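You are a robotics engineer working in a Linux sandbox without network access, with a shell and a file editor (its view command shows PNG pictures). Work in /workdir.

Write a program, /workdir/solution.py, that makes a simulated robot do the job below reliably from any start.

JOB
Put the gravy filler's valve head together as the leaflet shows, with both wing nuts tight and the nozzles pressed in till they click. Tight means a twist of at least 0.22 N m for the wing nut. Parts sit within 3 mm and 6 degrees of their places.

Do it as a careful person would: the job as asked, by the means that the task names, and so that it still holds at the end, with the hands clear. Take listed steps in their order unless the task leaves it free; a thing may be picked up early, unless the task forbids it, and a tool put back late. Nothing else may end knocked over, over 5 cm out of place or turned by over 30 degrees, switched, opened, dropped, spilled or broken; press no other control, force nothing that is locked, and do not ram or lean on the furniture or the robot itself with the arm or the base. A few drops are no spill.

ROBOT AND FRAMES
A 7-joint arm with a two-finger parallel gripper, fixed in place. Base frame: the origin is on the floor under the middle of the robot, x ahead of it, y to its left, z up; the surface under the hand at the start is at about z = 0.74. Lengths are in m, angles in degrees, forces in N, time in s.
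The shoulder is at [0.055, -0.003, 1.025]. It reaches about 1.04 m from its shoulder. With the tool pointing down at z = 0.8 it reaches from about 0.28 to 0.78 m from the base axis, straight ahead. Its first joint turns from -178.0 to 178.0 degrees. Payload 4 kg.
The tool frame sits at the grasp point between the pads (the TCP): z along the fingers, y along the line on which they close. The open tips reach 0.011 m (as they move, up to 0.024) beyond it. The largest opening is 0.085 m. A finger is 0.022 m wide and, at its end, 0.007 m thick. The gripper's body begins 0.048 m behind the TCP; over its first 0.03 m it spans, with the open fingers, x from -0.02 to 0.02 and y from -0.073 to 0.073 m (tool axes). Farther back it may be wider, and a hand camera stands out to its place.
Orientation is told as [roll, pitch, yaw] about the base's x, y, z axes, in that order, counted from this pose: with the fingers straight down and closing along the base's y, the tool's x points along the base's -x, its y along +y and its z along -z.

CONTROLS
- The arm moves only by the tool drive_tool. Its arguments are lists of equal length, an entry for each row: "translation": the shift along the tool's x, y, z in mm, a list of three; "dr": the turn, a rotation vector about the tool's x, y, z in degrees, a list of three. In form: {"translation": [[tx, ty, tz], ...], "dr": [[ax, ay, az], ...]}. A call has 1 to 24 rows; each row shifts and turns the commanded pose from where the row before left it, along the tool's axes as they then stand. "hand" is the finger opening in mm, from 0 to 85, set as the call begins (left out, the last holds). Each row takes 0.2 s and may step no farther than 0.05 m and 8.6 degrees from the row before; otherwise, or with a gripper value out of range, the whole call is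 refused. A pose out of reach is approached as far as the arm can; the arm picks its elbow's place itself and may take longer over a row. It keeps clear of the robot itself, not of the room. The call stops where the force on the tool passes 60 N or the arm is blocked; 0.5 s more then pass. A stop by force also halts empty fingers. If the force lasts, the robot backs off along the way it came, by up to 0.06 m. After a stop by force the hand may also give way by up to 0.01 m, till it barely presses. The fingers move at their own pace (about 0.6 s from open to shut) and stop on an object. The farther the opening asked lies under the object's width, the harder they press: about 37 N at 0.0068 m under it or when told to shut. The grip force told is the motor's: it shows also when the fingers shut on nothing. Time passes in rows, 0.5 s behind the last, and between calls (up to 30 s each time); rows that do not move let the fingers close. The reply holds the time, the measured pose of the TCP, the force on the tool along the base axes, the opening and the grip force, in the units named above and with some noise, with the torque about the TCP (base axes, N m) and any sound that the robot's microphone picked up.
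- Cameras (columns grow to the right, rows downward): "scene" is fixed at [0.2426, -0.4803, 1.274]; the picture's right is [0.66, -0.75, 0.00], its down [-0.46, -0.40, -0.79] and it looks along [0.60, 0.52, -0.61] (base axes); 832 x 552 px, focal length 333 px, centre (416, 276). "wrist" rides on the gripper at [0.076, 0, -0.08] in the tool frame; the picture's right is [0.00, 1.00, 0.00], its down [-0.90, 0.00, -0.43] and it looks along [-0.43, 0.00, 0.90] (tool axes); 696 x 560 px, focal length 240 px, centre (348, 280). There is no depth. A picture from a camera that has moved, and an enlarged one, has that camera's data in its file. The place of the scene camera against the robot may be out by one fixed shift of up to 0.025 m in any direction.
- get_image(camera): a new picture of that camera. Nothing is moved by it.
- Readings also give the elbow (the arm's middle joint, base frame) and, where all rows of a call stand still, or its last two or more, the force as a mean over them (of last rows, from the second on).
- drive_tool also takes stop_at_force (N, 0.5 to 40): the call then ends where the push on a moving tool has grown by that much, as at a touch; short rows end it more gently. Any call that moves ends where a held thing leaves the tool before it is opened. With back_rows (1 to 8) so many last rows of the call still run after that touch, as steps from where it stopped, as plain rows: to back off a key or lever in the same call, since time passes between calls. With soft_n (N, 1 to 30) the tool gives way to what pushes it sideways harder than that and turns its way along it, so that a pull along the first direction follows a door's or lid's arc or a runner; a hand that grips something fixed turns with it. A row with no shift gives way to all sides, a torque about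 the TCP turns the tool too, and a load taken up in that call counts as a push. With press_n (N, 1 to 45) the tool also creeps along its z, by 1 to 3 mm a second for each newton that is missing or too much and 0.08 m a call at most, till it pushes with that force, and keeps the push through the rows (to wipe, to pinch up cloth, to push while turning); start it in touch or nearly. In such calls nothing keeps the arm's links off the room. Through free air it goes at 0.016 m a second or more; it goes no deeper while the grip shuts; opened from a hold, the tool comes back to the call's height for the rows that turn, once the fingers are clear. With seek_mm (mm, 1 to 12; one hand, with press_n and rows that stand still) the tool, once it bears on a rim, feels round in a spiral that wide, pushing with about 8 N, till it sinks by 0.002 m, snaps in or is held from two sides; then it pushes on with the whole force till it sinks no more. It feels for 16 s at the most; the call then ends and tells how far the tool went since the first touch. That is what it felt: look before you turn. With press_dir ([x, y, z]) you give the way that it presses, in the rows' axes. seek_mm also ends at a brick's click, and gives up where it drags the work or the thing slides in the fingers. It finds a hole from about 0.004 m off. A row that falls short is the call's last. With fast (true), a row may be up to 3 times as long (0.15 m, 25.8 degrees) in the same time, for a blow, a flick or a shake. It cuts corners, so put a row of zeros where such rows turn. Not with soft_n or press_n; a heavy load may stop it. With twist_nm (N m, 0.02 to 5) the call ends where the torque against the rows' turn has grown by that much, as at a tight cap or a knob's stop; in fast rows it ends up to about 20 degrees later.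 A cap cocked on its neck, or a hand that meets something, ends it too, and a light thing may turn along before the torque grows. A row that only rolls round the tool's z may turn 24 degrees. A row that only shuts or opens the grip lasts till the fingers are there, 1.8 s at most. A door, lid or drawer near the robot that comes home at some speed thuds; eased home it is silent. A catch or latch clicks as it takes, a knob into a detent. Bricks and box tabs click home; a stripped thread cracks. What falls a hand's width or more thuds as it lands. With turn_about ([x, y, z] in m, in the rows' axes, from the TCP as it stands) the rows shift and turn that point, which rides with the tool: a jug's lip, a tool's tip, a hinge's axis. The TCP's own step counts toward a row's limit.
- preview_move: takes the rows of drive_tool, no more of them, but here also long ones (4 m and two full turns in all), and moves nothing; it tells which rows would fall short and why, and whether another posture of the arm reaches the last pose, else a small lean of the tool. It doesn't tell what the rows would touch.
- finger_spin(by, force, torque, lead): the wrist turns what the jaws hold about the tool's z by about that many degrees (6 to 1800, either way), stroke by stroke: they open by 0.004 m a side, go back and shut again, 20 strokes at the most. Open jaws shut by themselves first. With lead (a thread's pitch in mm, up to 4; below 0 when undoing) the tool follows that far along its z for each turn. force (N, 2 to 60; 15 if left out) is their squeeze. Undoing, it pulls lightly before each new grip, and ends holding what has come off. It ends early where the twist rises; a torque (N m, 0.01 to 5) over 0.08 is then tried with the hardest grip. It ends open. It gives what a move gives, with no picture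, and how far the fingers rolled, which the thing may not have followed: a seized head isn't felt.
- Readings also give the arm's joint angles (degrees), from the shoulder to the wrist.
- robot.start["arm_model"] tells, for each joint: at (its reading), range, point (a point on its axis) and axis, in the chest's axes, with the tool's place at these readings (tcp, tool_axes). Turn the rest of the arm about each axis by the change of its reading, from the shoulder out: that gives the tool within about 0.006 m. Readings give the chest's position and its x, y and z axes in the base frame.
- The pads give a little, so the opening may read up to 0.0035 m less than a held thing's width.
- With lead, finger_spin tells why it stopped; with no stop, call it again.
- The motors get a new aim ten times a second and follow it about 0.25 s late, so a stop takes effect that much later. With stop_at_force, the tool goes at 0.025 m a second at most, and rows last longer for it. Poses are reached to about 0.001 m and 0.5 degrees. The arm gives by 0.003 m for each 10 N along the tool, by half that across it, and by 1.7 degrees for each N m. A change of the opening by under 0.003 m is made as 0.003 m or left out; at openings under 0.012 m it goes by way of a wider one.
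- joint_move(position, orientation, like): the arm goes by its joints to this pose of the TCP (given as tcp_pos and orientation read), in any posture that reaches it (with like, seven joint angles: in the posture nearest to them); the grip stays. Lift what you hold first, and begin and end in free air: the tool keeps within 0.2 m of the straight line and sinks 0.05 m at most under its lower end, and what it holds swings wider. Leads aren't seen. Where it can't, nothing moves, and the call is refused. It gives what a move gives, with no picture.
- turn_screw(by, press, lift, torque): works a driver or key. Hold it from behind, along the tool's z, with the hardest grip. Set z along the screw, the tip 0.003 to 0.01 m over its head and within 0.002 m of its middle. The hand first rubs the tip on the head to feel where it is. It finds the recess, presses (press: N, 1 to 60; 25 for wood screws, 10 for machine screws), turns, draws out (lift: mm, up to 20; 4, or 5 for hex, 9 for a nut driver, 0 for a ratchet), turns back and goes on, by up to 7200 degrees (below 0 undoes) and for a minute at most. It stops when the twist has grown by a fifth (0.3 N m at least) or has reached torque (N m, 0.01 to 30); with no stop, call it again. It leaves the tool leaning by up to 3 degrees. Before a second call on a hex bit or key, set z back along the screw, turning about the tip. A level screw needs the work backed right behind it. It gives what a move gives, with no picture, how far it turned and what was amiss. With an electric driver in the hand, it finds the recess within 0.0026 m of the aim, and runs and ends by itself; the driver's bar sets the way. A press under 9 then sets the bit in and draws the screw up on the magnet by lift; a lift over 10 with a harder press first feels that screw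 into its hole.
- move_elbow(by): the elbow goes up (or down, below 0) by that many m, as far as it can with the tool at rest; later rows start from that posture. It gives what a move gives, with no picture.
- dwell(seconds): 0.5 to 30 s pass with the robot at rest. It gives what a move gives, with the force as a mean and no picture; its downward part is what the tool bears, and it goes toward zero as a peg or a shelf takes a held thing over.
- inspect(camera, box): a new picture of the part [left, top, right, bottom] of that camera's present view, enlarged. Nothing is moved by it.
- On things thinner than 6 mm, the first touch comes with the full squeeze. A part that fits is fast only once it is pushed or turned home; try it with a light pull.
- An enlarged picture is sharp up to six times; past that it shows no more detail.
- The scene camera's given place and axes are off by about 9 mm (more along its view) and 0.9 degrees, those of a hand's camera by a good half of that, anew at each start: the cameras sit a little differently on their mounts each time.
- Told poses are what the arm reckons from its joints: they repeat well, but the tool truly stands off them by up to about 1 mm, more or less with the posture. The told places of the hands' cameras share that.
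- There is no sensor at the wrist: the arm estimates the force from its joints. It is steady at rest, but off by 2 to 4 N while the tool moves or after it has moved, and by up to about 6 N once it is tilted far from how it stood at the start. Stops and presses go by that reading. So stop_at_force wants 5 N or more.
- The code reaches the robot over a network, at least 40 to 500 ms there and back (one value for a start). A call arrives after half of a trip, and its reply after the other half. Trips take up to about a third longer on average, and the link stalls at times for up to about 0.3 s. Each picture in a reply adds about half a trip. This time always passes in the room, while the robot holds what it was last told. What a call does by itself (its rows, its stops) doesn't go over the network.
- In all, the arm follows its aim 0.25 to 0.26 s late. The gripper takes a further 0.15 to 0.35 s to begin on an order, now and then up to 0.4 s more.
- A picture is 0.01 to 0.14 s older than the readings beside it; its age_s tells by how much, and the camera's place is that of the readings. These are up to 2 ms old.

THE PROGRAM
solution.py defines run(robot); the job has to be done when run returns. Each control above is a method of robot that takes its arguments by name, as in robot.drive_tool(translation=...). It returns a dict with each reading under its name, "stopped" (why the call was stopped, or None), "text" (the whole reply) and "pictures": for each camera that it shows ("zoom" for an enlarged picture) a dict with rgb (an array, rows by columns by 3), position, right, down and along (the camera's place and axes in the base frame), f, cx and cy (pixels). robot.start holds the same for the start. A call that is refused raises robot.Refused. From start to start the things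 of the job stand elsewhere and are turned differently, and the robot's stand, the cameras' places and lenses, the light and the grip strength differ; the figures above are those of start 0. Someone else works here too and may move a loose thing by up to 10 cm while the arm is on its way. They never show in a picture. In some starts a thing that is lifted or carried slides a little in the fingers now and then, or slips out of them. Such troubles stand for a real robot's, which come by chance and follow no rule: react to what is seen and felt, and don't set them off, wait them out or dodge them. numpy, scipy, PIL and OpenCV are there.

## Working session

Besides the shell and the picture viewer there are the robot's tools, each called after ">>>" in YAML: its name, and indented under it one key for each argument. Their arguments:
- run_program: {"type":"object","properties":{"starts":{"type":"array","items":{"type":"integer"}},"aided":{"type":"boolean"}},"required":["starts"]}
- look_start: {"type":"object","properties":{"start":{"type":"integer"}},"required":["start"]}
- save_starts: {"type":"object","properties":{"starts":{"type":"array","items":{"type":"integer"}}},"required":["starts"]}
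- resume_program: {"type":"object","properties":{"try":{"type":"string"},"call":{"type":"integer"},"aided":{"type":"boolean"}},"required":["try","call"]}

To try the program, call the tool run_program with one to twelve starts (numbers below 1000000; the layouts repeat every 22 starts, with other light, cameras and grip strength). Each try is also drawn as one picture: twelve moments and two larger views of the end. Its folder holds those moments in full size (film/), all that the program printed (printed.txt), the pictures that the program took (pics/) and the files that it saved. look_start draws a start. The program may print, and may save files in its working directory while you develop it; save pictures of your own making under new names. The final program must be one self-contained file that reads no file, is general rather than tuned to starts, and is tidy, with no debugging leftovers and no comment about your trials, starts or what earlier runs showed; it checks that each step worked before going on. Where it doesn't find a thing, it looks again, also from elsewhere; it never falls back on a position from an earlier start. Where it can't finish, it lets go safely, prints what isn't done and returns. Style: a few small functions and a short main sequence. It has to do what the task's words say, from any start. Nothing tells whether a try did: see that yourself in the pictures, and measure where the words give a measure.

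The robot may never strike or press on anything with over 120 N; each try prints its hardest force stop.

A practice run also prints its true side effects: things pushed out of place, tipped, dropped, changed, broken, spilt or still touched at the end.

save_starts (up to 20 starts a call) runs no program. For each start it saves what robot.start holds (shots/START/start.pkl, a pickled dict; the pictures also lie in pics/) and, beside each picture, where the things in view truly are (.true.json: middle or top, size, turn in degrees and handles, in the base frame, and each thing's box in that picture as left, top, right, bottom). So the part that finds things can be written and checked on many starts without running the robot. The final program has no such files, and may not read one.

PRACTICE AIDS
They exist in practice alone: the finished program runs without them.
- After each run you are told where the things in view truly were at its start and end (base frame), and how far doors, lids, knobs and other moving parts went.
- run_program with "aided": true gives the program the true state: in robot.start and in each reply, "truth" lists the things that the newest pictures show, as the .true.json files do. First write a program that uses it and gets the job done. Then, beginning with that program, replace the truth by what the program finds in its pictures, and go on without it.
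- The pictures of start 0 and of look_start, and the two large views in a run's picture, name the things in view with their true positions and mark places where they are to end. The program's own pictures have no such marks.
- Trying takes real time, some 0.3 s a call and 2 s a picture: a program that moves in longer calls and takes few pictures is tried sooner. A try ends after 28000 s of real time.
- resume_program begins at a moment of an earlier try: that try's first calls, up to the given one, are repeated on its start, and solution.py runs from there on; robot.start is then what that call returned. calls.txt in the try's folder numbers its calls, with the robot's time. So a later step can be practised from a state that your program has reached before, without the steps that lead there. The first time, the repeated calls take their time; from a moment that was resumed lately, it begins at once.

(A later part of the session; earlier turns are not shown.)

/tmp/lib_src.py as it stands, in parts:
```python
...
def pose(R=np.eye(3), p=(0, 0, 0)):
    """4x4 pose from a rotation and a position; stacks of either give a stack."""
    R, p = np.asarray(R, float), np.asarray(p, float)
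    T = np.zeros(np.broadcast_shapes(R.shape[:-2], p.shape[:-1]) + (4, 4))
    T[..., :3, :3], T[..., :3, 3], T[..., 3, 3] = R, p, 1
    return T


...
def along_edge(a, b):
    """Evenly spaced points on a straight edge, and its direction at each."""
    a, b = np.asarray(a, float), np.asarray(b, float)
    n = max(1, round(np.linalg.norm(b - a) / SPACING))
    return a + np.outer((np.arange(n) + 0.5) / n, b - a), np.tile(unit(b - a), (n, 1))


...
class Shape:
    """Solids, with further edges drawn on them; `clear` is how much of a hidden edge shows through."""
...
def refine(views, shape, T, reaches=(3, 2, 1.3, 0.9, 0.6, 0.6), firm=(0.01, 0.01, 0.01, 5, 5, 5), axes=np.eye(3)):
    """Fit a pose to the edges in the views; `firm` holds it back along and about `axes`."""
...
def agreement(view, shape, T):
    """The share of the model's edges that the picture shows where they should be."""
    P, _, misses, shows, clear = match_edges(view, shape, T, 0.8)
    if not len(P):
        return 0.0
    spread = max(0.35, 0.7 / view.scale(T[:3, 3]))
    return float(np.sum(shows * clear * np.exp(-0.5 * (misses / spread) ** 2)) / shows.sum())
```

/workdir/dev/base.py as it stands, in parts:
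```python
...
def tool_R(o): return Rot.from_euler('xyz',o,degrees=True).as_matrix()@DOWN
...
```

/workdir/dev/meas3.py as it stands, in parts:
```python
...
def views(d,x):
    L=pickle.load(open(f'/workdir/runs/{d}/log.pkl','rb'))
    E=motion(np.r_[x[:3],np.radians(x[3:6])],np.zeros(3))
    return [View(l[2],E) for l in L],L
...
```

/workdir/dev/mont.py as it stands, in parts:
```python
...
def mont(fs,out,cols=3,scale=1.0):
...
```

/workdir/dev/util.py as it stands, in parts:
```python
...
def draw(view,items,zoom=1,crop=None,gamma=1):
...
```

View /workdir/pics/m1.png

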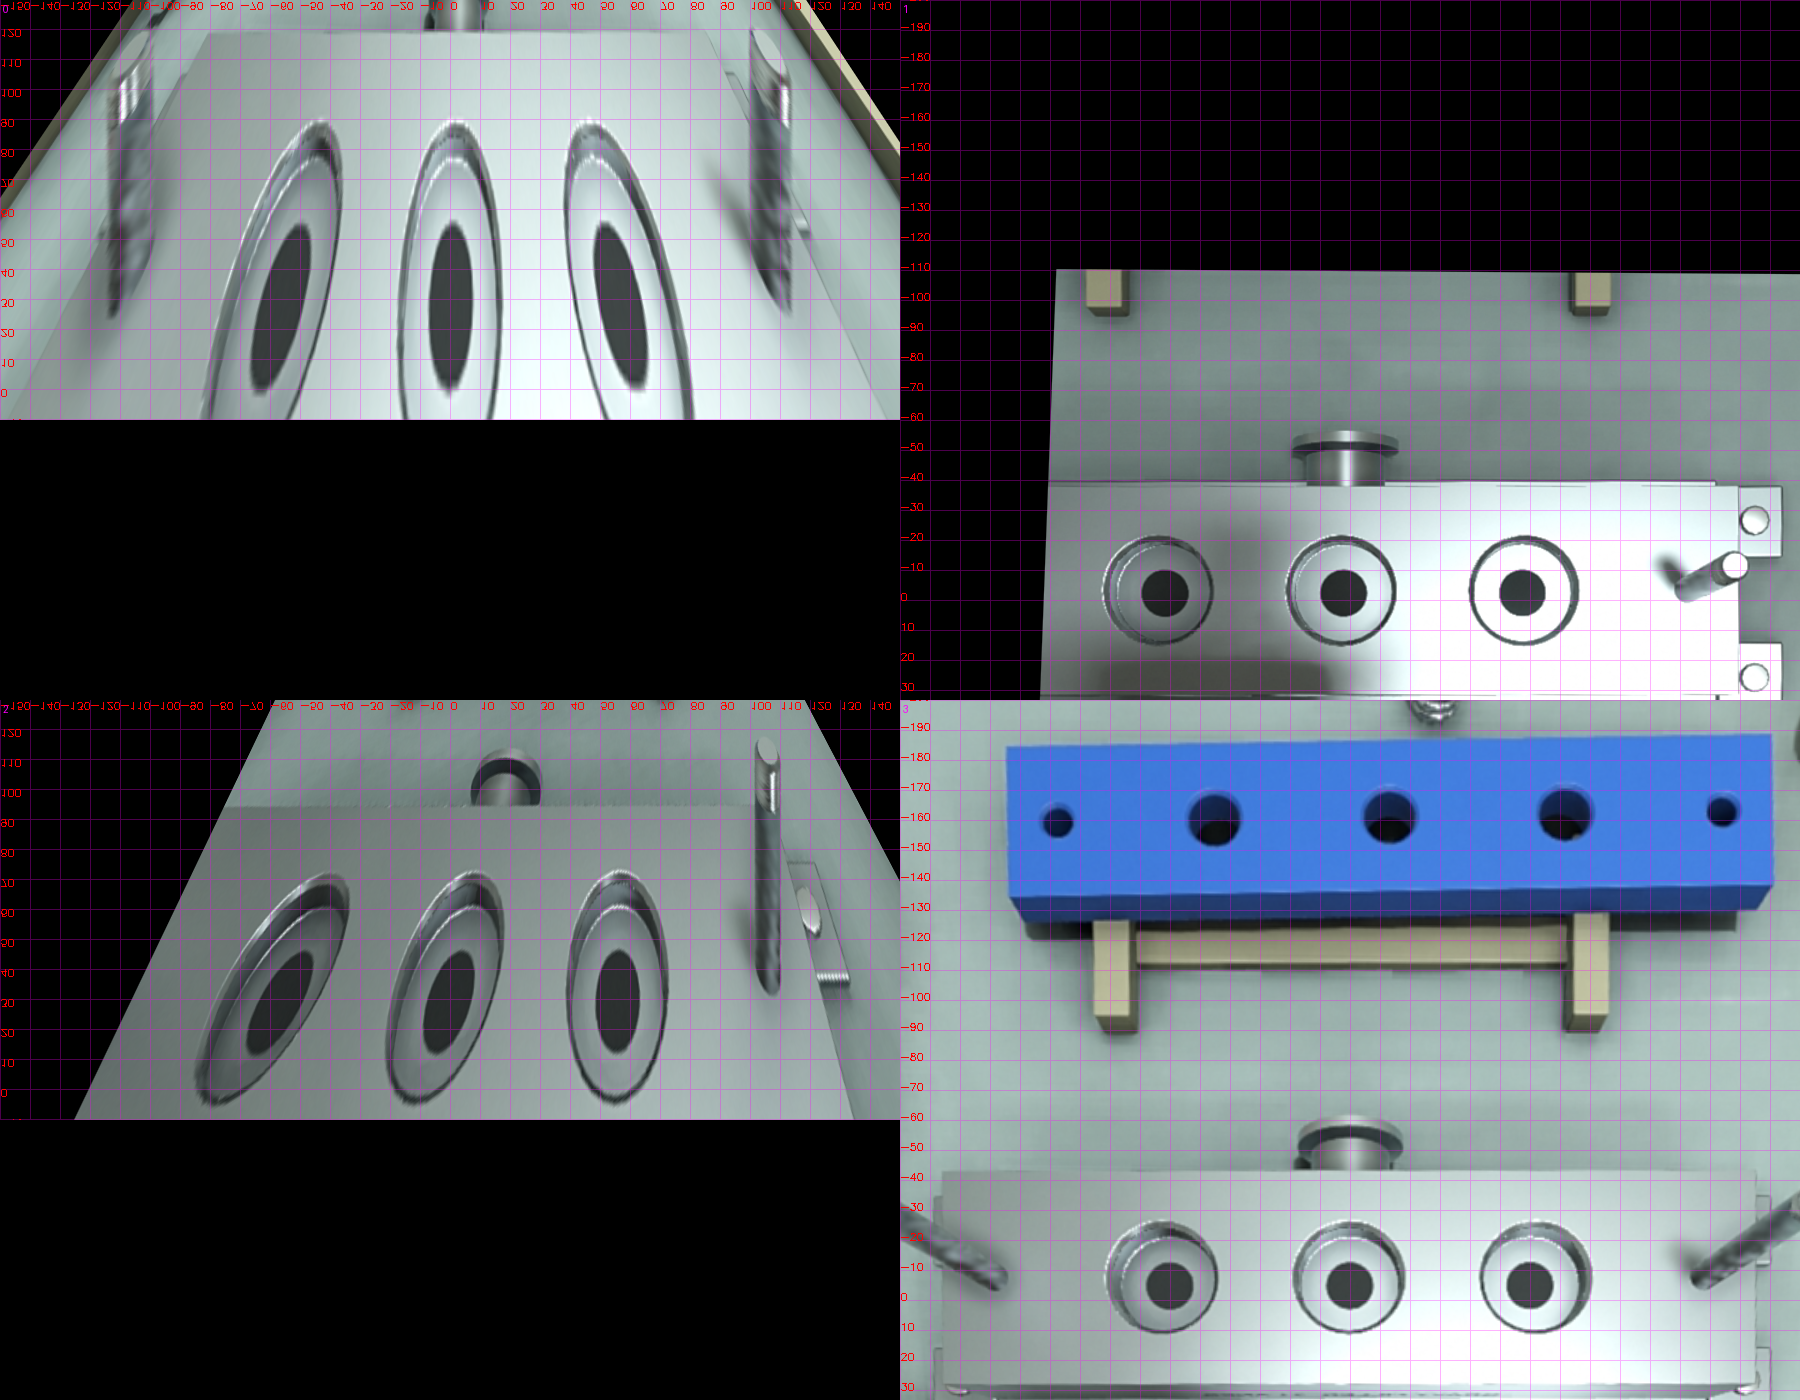

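View /workdir/pics/m2.png

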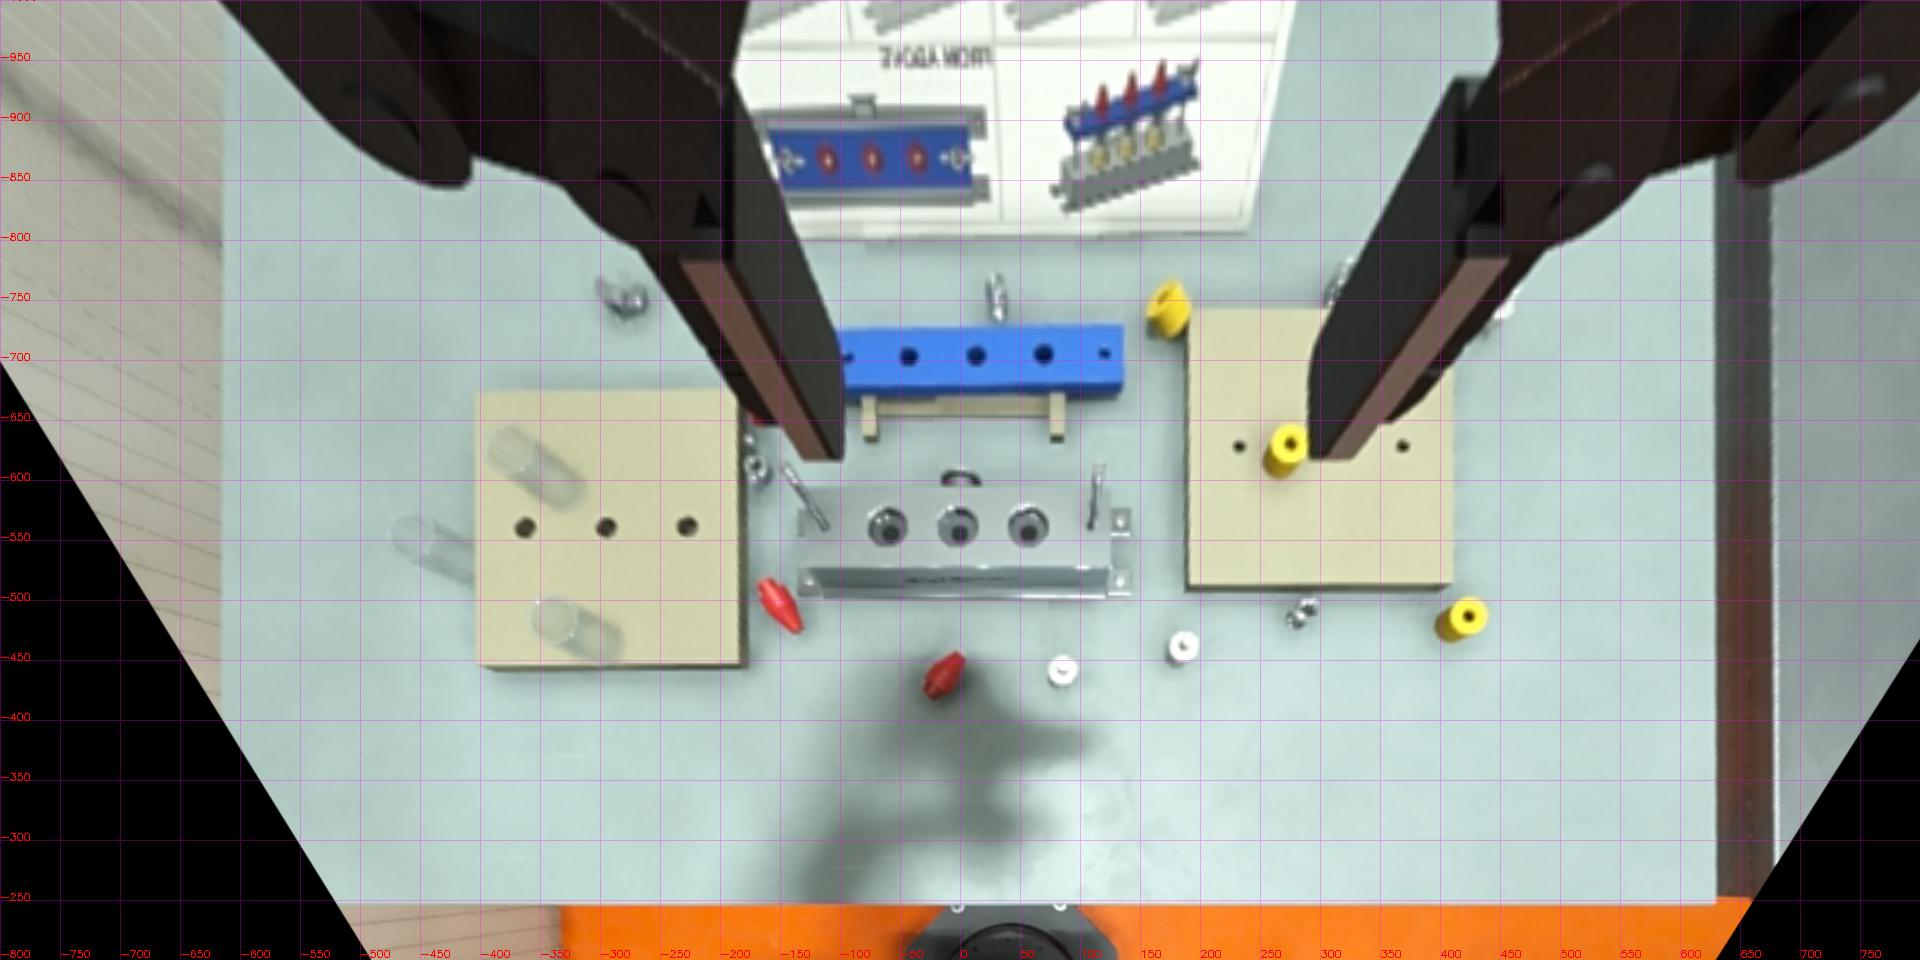

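```bash
cd /workdir; cat > dev/meas5.py <<'E'
import sys; sys.path.insert(0,'/workdir/dev')
import meas3; from meas3 import *
from base import tool_R
ims=[]
for d,x in (('008_start0',x0),('008_start21',x21)):
    V,L=views(d,x)
    print([l[1]['joint angles'] for l in L[:17:2]])
    for v,l in zip(V,L):
        if l[0]!='fingers': continue
        T=pose(tool_R(l[1]['orientation']),1000*np.array(l[1]['tcp_pos'])); w=l[1]['width']*1000
        tip=np.interp(w,[0,20,40,60,85],[24,23.8,22.3,18.7,11])
        E=[]
        for s in (-1,1):
            y0,y1=s*w/2,s*(w/2+7)
            E+=[along_edge((11,y0,tip-1),(11,y1,tip-1)),along_edge((-9,y0,tip),(9,y0,tip)),along_edge((-11,y0,tip-3),(-11,y0,tip-30)),along_edge((11,y0,tip-3),(11,y0,tip-30)),along_edge((11,y1,tip-3),(11,y1,tip-30))]
        sh=Shape(marks=E)
        if w>1:
            F=refine([v],sh,T,(2,1.5,1,.7,.5),firm=(.01,.01,.01,1e6,1e6,1e6)); print(d,w,tip,(inv(T)@F)[:3,3],round(agreement(v,sh,F),2))
        if w>80 or 35<w<45 or w<1: ims.append(draw(v,[(sh,T)],1,gamma=0.5))
mont(ims,'pics/m1.png',3,0.95)
E
python3 dev/meas5.py 2>&1
```

```text
[[4.1, 8.3, -1.3, 117.4, 3.6, 34.4, -7.8], [3.6, -0.2, -1.8, 102.9, 2.2, 57.5, -6.1], [-45.1, 20.3, -21.4, 114.6, -3.3, 28.5, 28.7], [-10.9, 45.0, -28.8, 66.0, 20.8, 73.8, -16.5], [-28.0, 33.4, -31.2, 88.4, 18.5, 63.4, -7.4], [-31.7, 49.2, -67.5, 84.0, 45.6, 77.1, 111.5], [-2.8, 30.9, -11.4, 87.8, 6.4, 61.8, -89.9], [37.6, 32.1, -0.6, 103.3, 42.2, 58.3, -125.5], [11.6, 21.0, -24.0, 145.3, 111.5, 41.4, -155.7]]
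008_start0 85.3 11.0 [-0.  0.  0.] 0.0
008_start0 60.1 18.6692 [ 0.14 -0.24  0.17] 0.35
008_start0 40.0 22.3 [-0.78 -0.29 -0.77] 0.9
008_start0 20.2 23.785 [-1.22 -0.17  0.27] 0.91
[[8.4, 8.3, 3.5, 117.6, 2.2, 34.3, -6.5], [4.4, -0.3, -0.8, 103.2, 1.9, 57.0, -5.8], [-45.0, 20.3, -21.2, 114.7, -3.5, 28.2, 29.0], [-11.0, 45.1, -29.2, 66.1, 21.1, 73.6, -16.7], [-28.4, 33.4, -31.9, 88.6, 19.0, 63.2, -7.9], [-31.7, 49.1, -67.0, 83.9, 45.3, 76.8, 111.6], [-2.4, 31.0, -10.9, 87.7, 6.1, 61.7, -89.9], [37.5, 31.9, -0.6, 103.5, 42.3, 57.8, -125.5], [12.2, 21.0, -22.9, 145.2, 112.0, 40.8, -156.1]]
008_start21 85.3 11.0 [-0. -0.  0.] 0.0
008_start21 60.0 18.7 [-0. -0.  0.] 0.0
008_start21 40.0 22.3 [-0. -0.  0.] 0.0
008_start21 20.0 23.8 [-0. -0.  0.] 0.0
```

View /workdir/pics/m1.png

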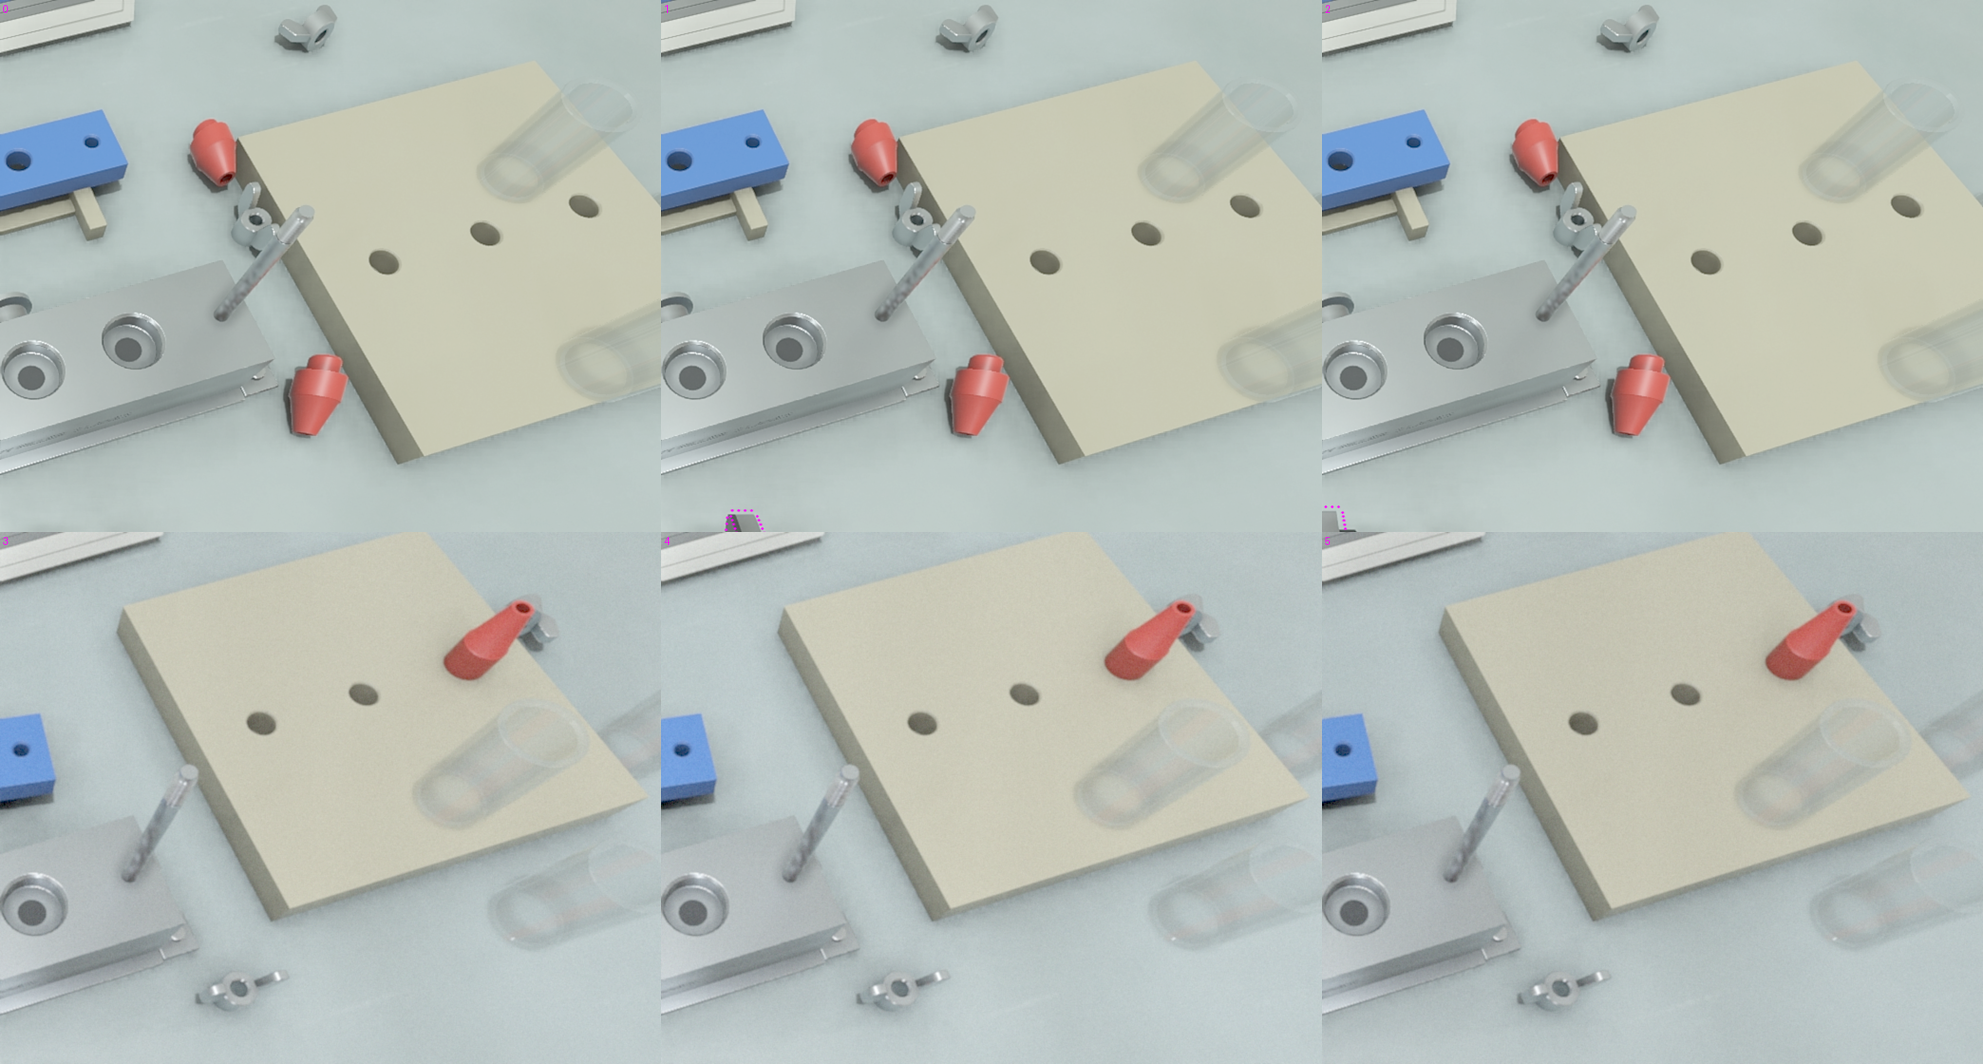

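```bash
cd /workdir; ls; ls dev src runs; cat src/10_geometry.py src/20_shapes.py src/30_vision.py
```

```text
dev
pics
runs
shots
solution.py
src
start0
dev:
__pycache__
ba0.py
ba1.py
base.py
meas.py
meas2.py
meas3.py
meas4.py
meas5.py
mont.py
util.py

runs:
003_start0
004_start0
005_start0
006_start0
007_start21
007_start4
007_start7
007_start9
008_start0
008_start21

src:
10_geometry.py
20_shapes.py
30_vision.py
import itertools
from dataclasses import dataclass

import cv2
import numpy as np
from scipy import fft, ndimage
from scipy.spatial.transform import Rotation

X, Y, Z = np.eye(3)


# ---------------------------------------------------------------- geometry

def unit(v):
    return v / np.maximum(np.linalg.norm(v, axis=-1, keepdims=True), 1e-9)


def turn(axis, degrees):
    """Rotation matrix about an axis; an array of angles gives a stack of them."""
    return Rotation.from_rotvec(np.multiply.outer(np.radians(degrees), axis)).as_matrix()


def pose(R=np.eye(3), p=(0, 0, 0)):
    """4x4 pose from a rotation and a position; stacks of either give a stack."""
    R, p = np.asarray(R, float), np.asarray(p, float)
    T = np.zeros(np.broadcast_shapes(R.shape[:-2], p.shape[:-1]) + (4, 4))
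    T[..., :3, :3], T[..., :3, 3], T[..., 3, 3] = R, p, 1
    return T


def apply(T, points):
    points = np.asarray(points, float)
    return points @ np.swapaxes(T[..., :3, :3], -1, -2) + (T[..., None, :3, 3] if T.ndim > 2 else T[:3, 3])


def shifted(T, by):
    return pose(p=by) @ T


def raised(T, by):
    return shifted(T, by * Z)


def angle(a, b):
    return np.degrees(np.arccos(np.clip(np.sum(unit(a) * unit(b), -1), -1, 1)))


def heading(v):
    return np.degrees(np.arctan2(v[..., 1], v[..., 0]))


def polar(radius, degrees, z=0.0):
    return turn(Z, degrees) @ (radius * X) + z * Z


def gap(a, b):
    """Distance between the origins of two poses."""
    return np.linalg.norm(a[..., :3, 3] - b[..., :3, 3], axis=-1)


inv = np.linalg.inv


# ---------------------------------------------------------------- shapes

SPACING = 2.0   # between samples along an edge


def along_edge(a, b):
    """Evenly spaced points on a straight edge, and its direction at each."""
    a, b = np.asarray(a, float), np.asarray(b, float)
    n = max(1, round(np.linalg.norm(b - a) / SPACING))
    return a + np.outer((np.arange(n) + 0.5) / n, b - a), np.tile(unit(b - a), (n, 1))


def ring(radius, z, x=0.0):
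    t = np.linspace(0, 2 * np.pi, max(12, round(2 * np.pi * radius / SPACING)), endpoint=False)
    return np.c_[x + radius * np.cos(t), radius * np.sin(t), z + 0 * t], np.c_[-np.sin(t), np.cos(t), 0 * t]


def polygon(corners):
    return [along_edge(a, b) for a, b in zip(corners, np.roll(corners, -1, axis=0))]


def rectangle(x, y, z):
    return polygon([(-x, -y, z), (x, -y, z), (x, y, z), (-x, y, z)])


class Lathe:
    """A turned solid about an upright axis at x; its profiles are (radius, z), bottom to top."""

    def __init__(self, outside, bore=(), x=0.0):
        self.outside, self.bore, self.x = np.array(outside, float), np.array(bore, float), x
        self.edges = [ring(r, z, x) for r, z in [*outside, *bore]]

    def holds(self, P, skin=0.15):
        r, z = np.hypot(P[..., 0] - self.x, P[..., 1]), P[..., 2]
        radius, height = self.outside.T
        inside = (z > height[0] + skin) & (z < height[-1] - skin) & (r < np.interp(z, height, radius) - skin)
        if len(self.bore):
            inside &= r > np.interp(z, self.bore[:, 1], self.bore[:, 0]) + skin
        return inside

    def limbs(self, eyes):
        """The side outlines as each eye sees them: points, directions and whether they exist."""
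        eyes = eyes - self.x * X
        far, facing = np.hypot(eyes[:, :1], eyes[:, 1:2]) + 1e-6, np.arctan2(eyes[:, 1:2], eyes[:, :1])
        for (r0, z0), (r1, z1) in zip(self.outside, self.outside[1:]):
            if z1 - z0 < SPACING:
                continue
            r, z = along_edge((r0, z0), (r1, z1))[0].T
            slope = (r1 - r0) / (z1 - z0)
            cosine = (r0 + slope * (eyes[:, 2:] - z0)) / far
            for side in (-1, 1):
                t = facing + side * np.arccos(np.clip(cosine, -1, 1)) + 0 * r
                yield (np.stack([self.x + r * np.cos(t), r * np.sin(t), z + 0 * t], -1),
                       unit(np.stack([slope * np.cos(t), slope * np.sin(t), 1 + 0 * t], -1)),
                       np.abs(cosine + 0 * r) < 1)


class Slab:
    """A convex (x, z) outline, given anticlockwise, from -half to half in y."""

    def __init__(self, outline, half):
        self.outline, self.half = np.array(outline, float), half
        self.edges = [e for y in (-half, half) for e in polygon(np.insert(self.outline, 1, y, axis=1))]

    def holds(self, P, skin=0.15):
        inside = np.abs(P[..., 1]) < self.half - skin
        for a, (dx, dz) in zip(self.outline, unit(np.roll(self.outline, -1, axis=0) - self.outline)):
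            inside &= dx * (P[..., 2] - a[1]) - dz * (P[..., 0] - a[0]) > skin
        return inside

    def limbs(self, eyes):
        return ()


def block(x, y, bottom, top):
    slab = Slab([(-x, bottom), (x, bottom), (x, top), (-x, top)], y)
    slab.edges = rectangle(x, y, bottom) + rectangle(x, y, top)
    return slab


class Shape:
    """Solids, with further edges drawn on them; `clear` is how much of a hidden edge shows through."""

    def __init__(self, solids=(), marks=(), clear=0.0):
        self.solids, self.clear = solids, clear
        edges = [e for solid in solids for e in solid.edges] + list(marks)
        self.points, self.directions = (np.concatenate(part) for part in zip(*edges))
        self.radius = np.linalg.norm(self.points, axis=1).max()

    def holds(self, P, skin=0.15):
        return np.any([solid.holds(P, skin) for solid in self.solids] or [np.zeros(P.shape[:-1], bool)], axis=0)

    def outline(self, poses, eye):
        """For a stack of poses: the edge points, their directions and how well the eye sees each."""
        eyes = apply(inv(poses), eye[None])[:, 0]
        shape = (len(poses),) + self.points.shape
        sets = [(np.broadcast_to(self.points, shape), np.broadcast_to(self.directions, shape), np.ones(shape[:2], bool))]
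        sets += [limb for solid in self.solids for limb in solid.limbs(eyes)]
        P, D, real = (np.concatenate(part, axis=1) for part in zip(*sets))
        ray = unit(eyes[:, None] - P)
        steps = np.float32([0.7, 1.7, 3.5, 6.5, 11, 17, 25])[:, None, None, None]
        hidden = self.holds(np.float32(P) + steps * np.float32(ray)).any(axis=0)
        weight = real * np.where(hidden, self.clear, 1.0) * np.linalg.norm(np.cross(D, ray), axis=-1)
        return apply(poses, P), D @ np.swapaxes(poses[:, :3, :3], 1, 2), weight


def mirrored(half):
    """A profile that is the same at both ends, from its upper half."""
    return [(r, -z) for r, z in reversed(half)] + half


# ---------------------------------------------------------------- pictures

class View:
    """A picture, with its camera's true pose: the told pose times the mount's error."""

    def __init__(self, picture, error=np.eye(4)):
        axes = np.column_stack([picture[k] for k in ("right", "down", "along")])
        self.told = pose(Rotation.from_matrix(axes).as_matrix(), 1000 * np.asarray(picture["position"]))
        self.camera = self.told @ error
        self.f, self.centre = picture["f"], np.array([picture["cx"], picture["cy"]]) - 0.5
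        self.rgb = np.asarray(picture["rgb"], np.uint8)
        self.log = np.log(np.float32(self.rgb) + 20)
        self.free = np.zeros(self.rgb.shape[:2], np.float32)
        self.free[3:-3, 3:-3] = 1
        self.slopes = {}

    @property
    def eye(self):
        return self.camera[:3, 3]

    def project(self, P):
        q = (P - self.eye) @ self.camera[:3, :3]
        return self.centre + self.f * q[..., :2] / np.maximum(q[..., 2:], 1.0)

    def scale(self, P):
        """Pixels per mm at these points."""
        return self.f / np.maximum((P - self.eye) @ self.camera[:3, 2], 1.0)

    def sees(self, P):
        return sample(self.free, self.project(P)) > 0.99

    def gradient(self, blur):
        """Colour slopes along the picture's two axes, and how large the grain makes them."""
        if blur not in self.slopes:
            soft = cv2.GaussianBlur(self.log, (0, 0), blur)
            gx, gy = (cv2.Sobel(soft, -1, *order, scale=1 / 8) for order in ((1, 0), (0, 1)))
            self.slopes[blur] = gx, gy, np.percentile(np.sqrt((gx ** 2 + gy ** 2).sum(2))[::4, ::4], 40) + 0.001
        return self.slopes[blur]


def sample(image, uv):
    uv = np.float32(np.clip(uv, -9, 9999))
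    flat = uv.reshape(-1, uv.shape[-2] if uv.ndim > 2 else 1, 2)
    return cv2.remap(image, flat, None, cv2.INTER_LINEAR).reshape(uv.shape[:-1] + image.shape[2:])


def match_edges(view, shape, T, reach):
    """Pair the model's edge points with the picture's edges up to `reach` off.

    Gives the points, the way in which each must move to cross its edge, how far, and two weights:
    how well the point should show, and how clear an edge was found."""
    P, D, shows = (a[0] for a in shape.outline(T[None], view.eye))
    keep = (shows > 0.1) & view.sees(P)
    P, D, shows = P[keep], D[keep], shows[keep]
    if len(P) < 8:
        return P[:0], D[:0], shows[:0], shows[:0], shows[:0]
    across = unit(np.cross(D, P - view.eye))
    uv = view.project(P)
    normal = unit(view.project(P + 0.1 * D) - uv) @ [[0, 1], [-1, 0]]
    rate = np.sum((view.project(P + 0.1 * across) - uv) * normal, 1) / 0.1
    reach = max(reach, 1.5 / np.median(np.abs(rate)))
    gx, gy, grain = view.gradient(1.0 if reach * np.median(np.abs(rate)) < 9 else 2.0)
    offsets = np.linspace(-reach, reach, 25)
    line = uv[:, None] + (rate[:, None] * offsets)[..., None] * normal[:, None]
    gx, gy, (nx, ny) = sample(gx, line), sample(gy, line), normal.T[:, :, None, None]
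    strength = np.linalg.norm(gx * nx + gy * ny, axis=2) - np.linalg.norm(gy * nx - gx * ny, axis=2)
    before, here, after = strength[:, :-2], strength[:, 1:-1], strength[:, 2:]
    clear = np.where((here > before) & (here >= after) & (here > 0), here ** 2 / (here ** 2 + (2.5 * grain) ** 2), 0)
    best = np.arange(len(P)), np.argmax(clear * np.abs(here) ** 0.3 * np.exp(-1.5 * (offsets[1:-1] / reach) ** 2), 1)
    between = 0.5 * (before - after)[best] / np.minimum((before - 2 * here + after)[best], -1e-9)
    return P, across, offsets[1:-1][best[1]] + np.clip(between, -1, 1) * reach / 12, shows, clear[best]


def motion(step, about):
    """The rigid motion for a small shift and rotation vector about a point."""
    R = Rotation.from_rotvec(step[3:]).as_matrix()
    return pose(R, about - R @ about + step[:3])


def robust_step(J, misses, weights, spread, stiffness, strain):
    """Least-squares step that discounts outliers and is pulled toward -strain by `stiffness`."""
    step = np.zeros(J.shape[1])
    for _ in range(4):
        w = weights / (1 + ((misses - J @ step) / spread) ** 2)
        step = np.linalg.solve(J.T @ (w[:, None] * J) + stiffness, J.T @ (w * misses) - stiffness @ strain)
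    return step


def refine(views, shape, T, reaches=(3, 2, 1.3, 0.9, 0.6, 0.6), firm=(0.01, 0.01, 0.01, 5, 5, 5), axes=np.eye(3)):
    """Fit a pose to the edges in the views; `firm` holds it back along and about `axes`."""
    frame = np.kron(np.eye(2), axes)
    stiffness, first = frame @ np.diag(firm) @ frame.T, T
    for reach in reaches:
        P, across, misses, shows, clear = map(np.concatenate, zip(*(match_edges(v, shape, T, reach) for v in views)))
        strain = np.r_[T[:3, 3] - first[:3, 3], Rotation.from_matrix(T[:3, :3] @ first[:3, :3].T).as_rotvec()]
        J = np.c_[across, np.cross(P - T[:3, 3], across)]
        T = motion(robust_step(J, misses, shows * clear, reach / 3, stiffness, strain), T[:3, 3]) @ T
    return T


def agreement(view, shape, T):
    """The share of the model's edges that the picture shows where they should be."""
    P, _, misses, shows, clear = match_edges(view, shape, T, 0.8)
    if not len(P):
        return 0.0
    spread = max(0.35, 0.7 / view.scale(T[:3, 3]))
    return float(np.sum(shows * clear * np.exp(-0.5 * (misses / spread) ** 2)) / shows.sum())
```

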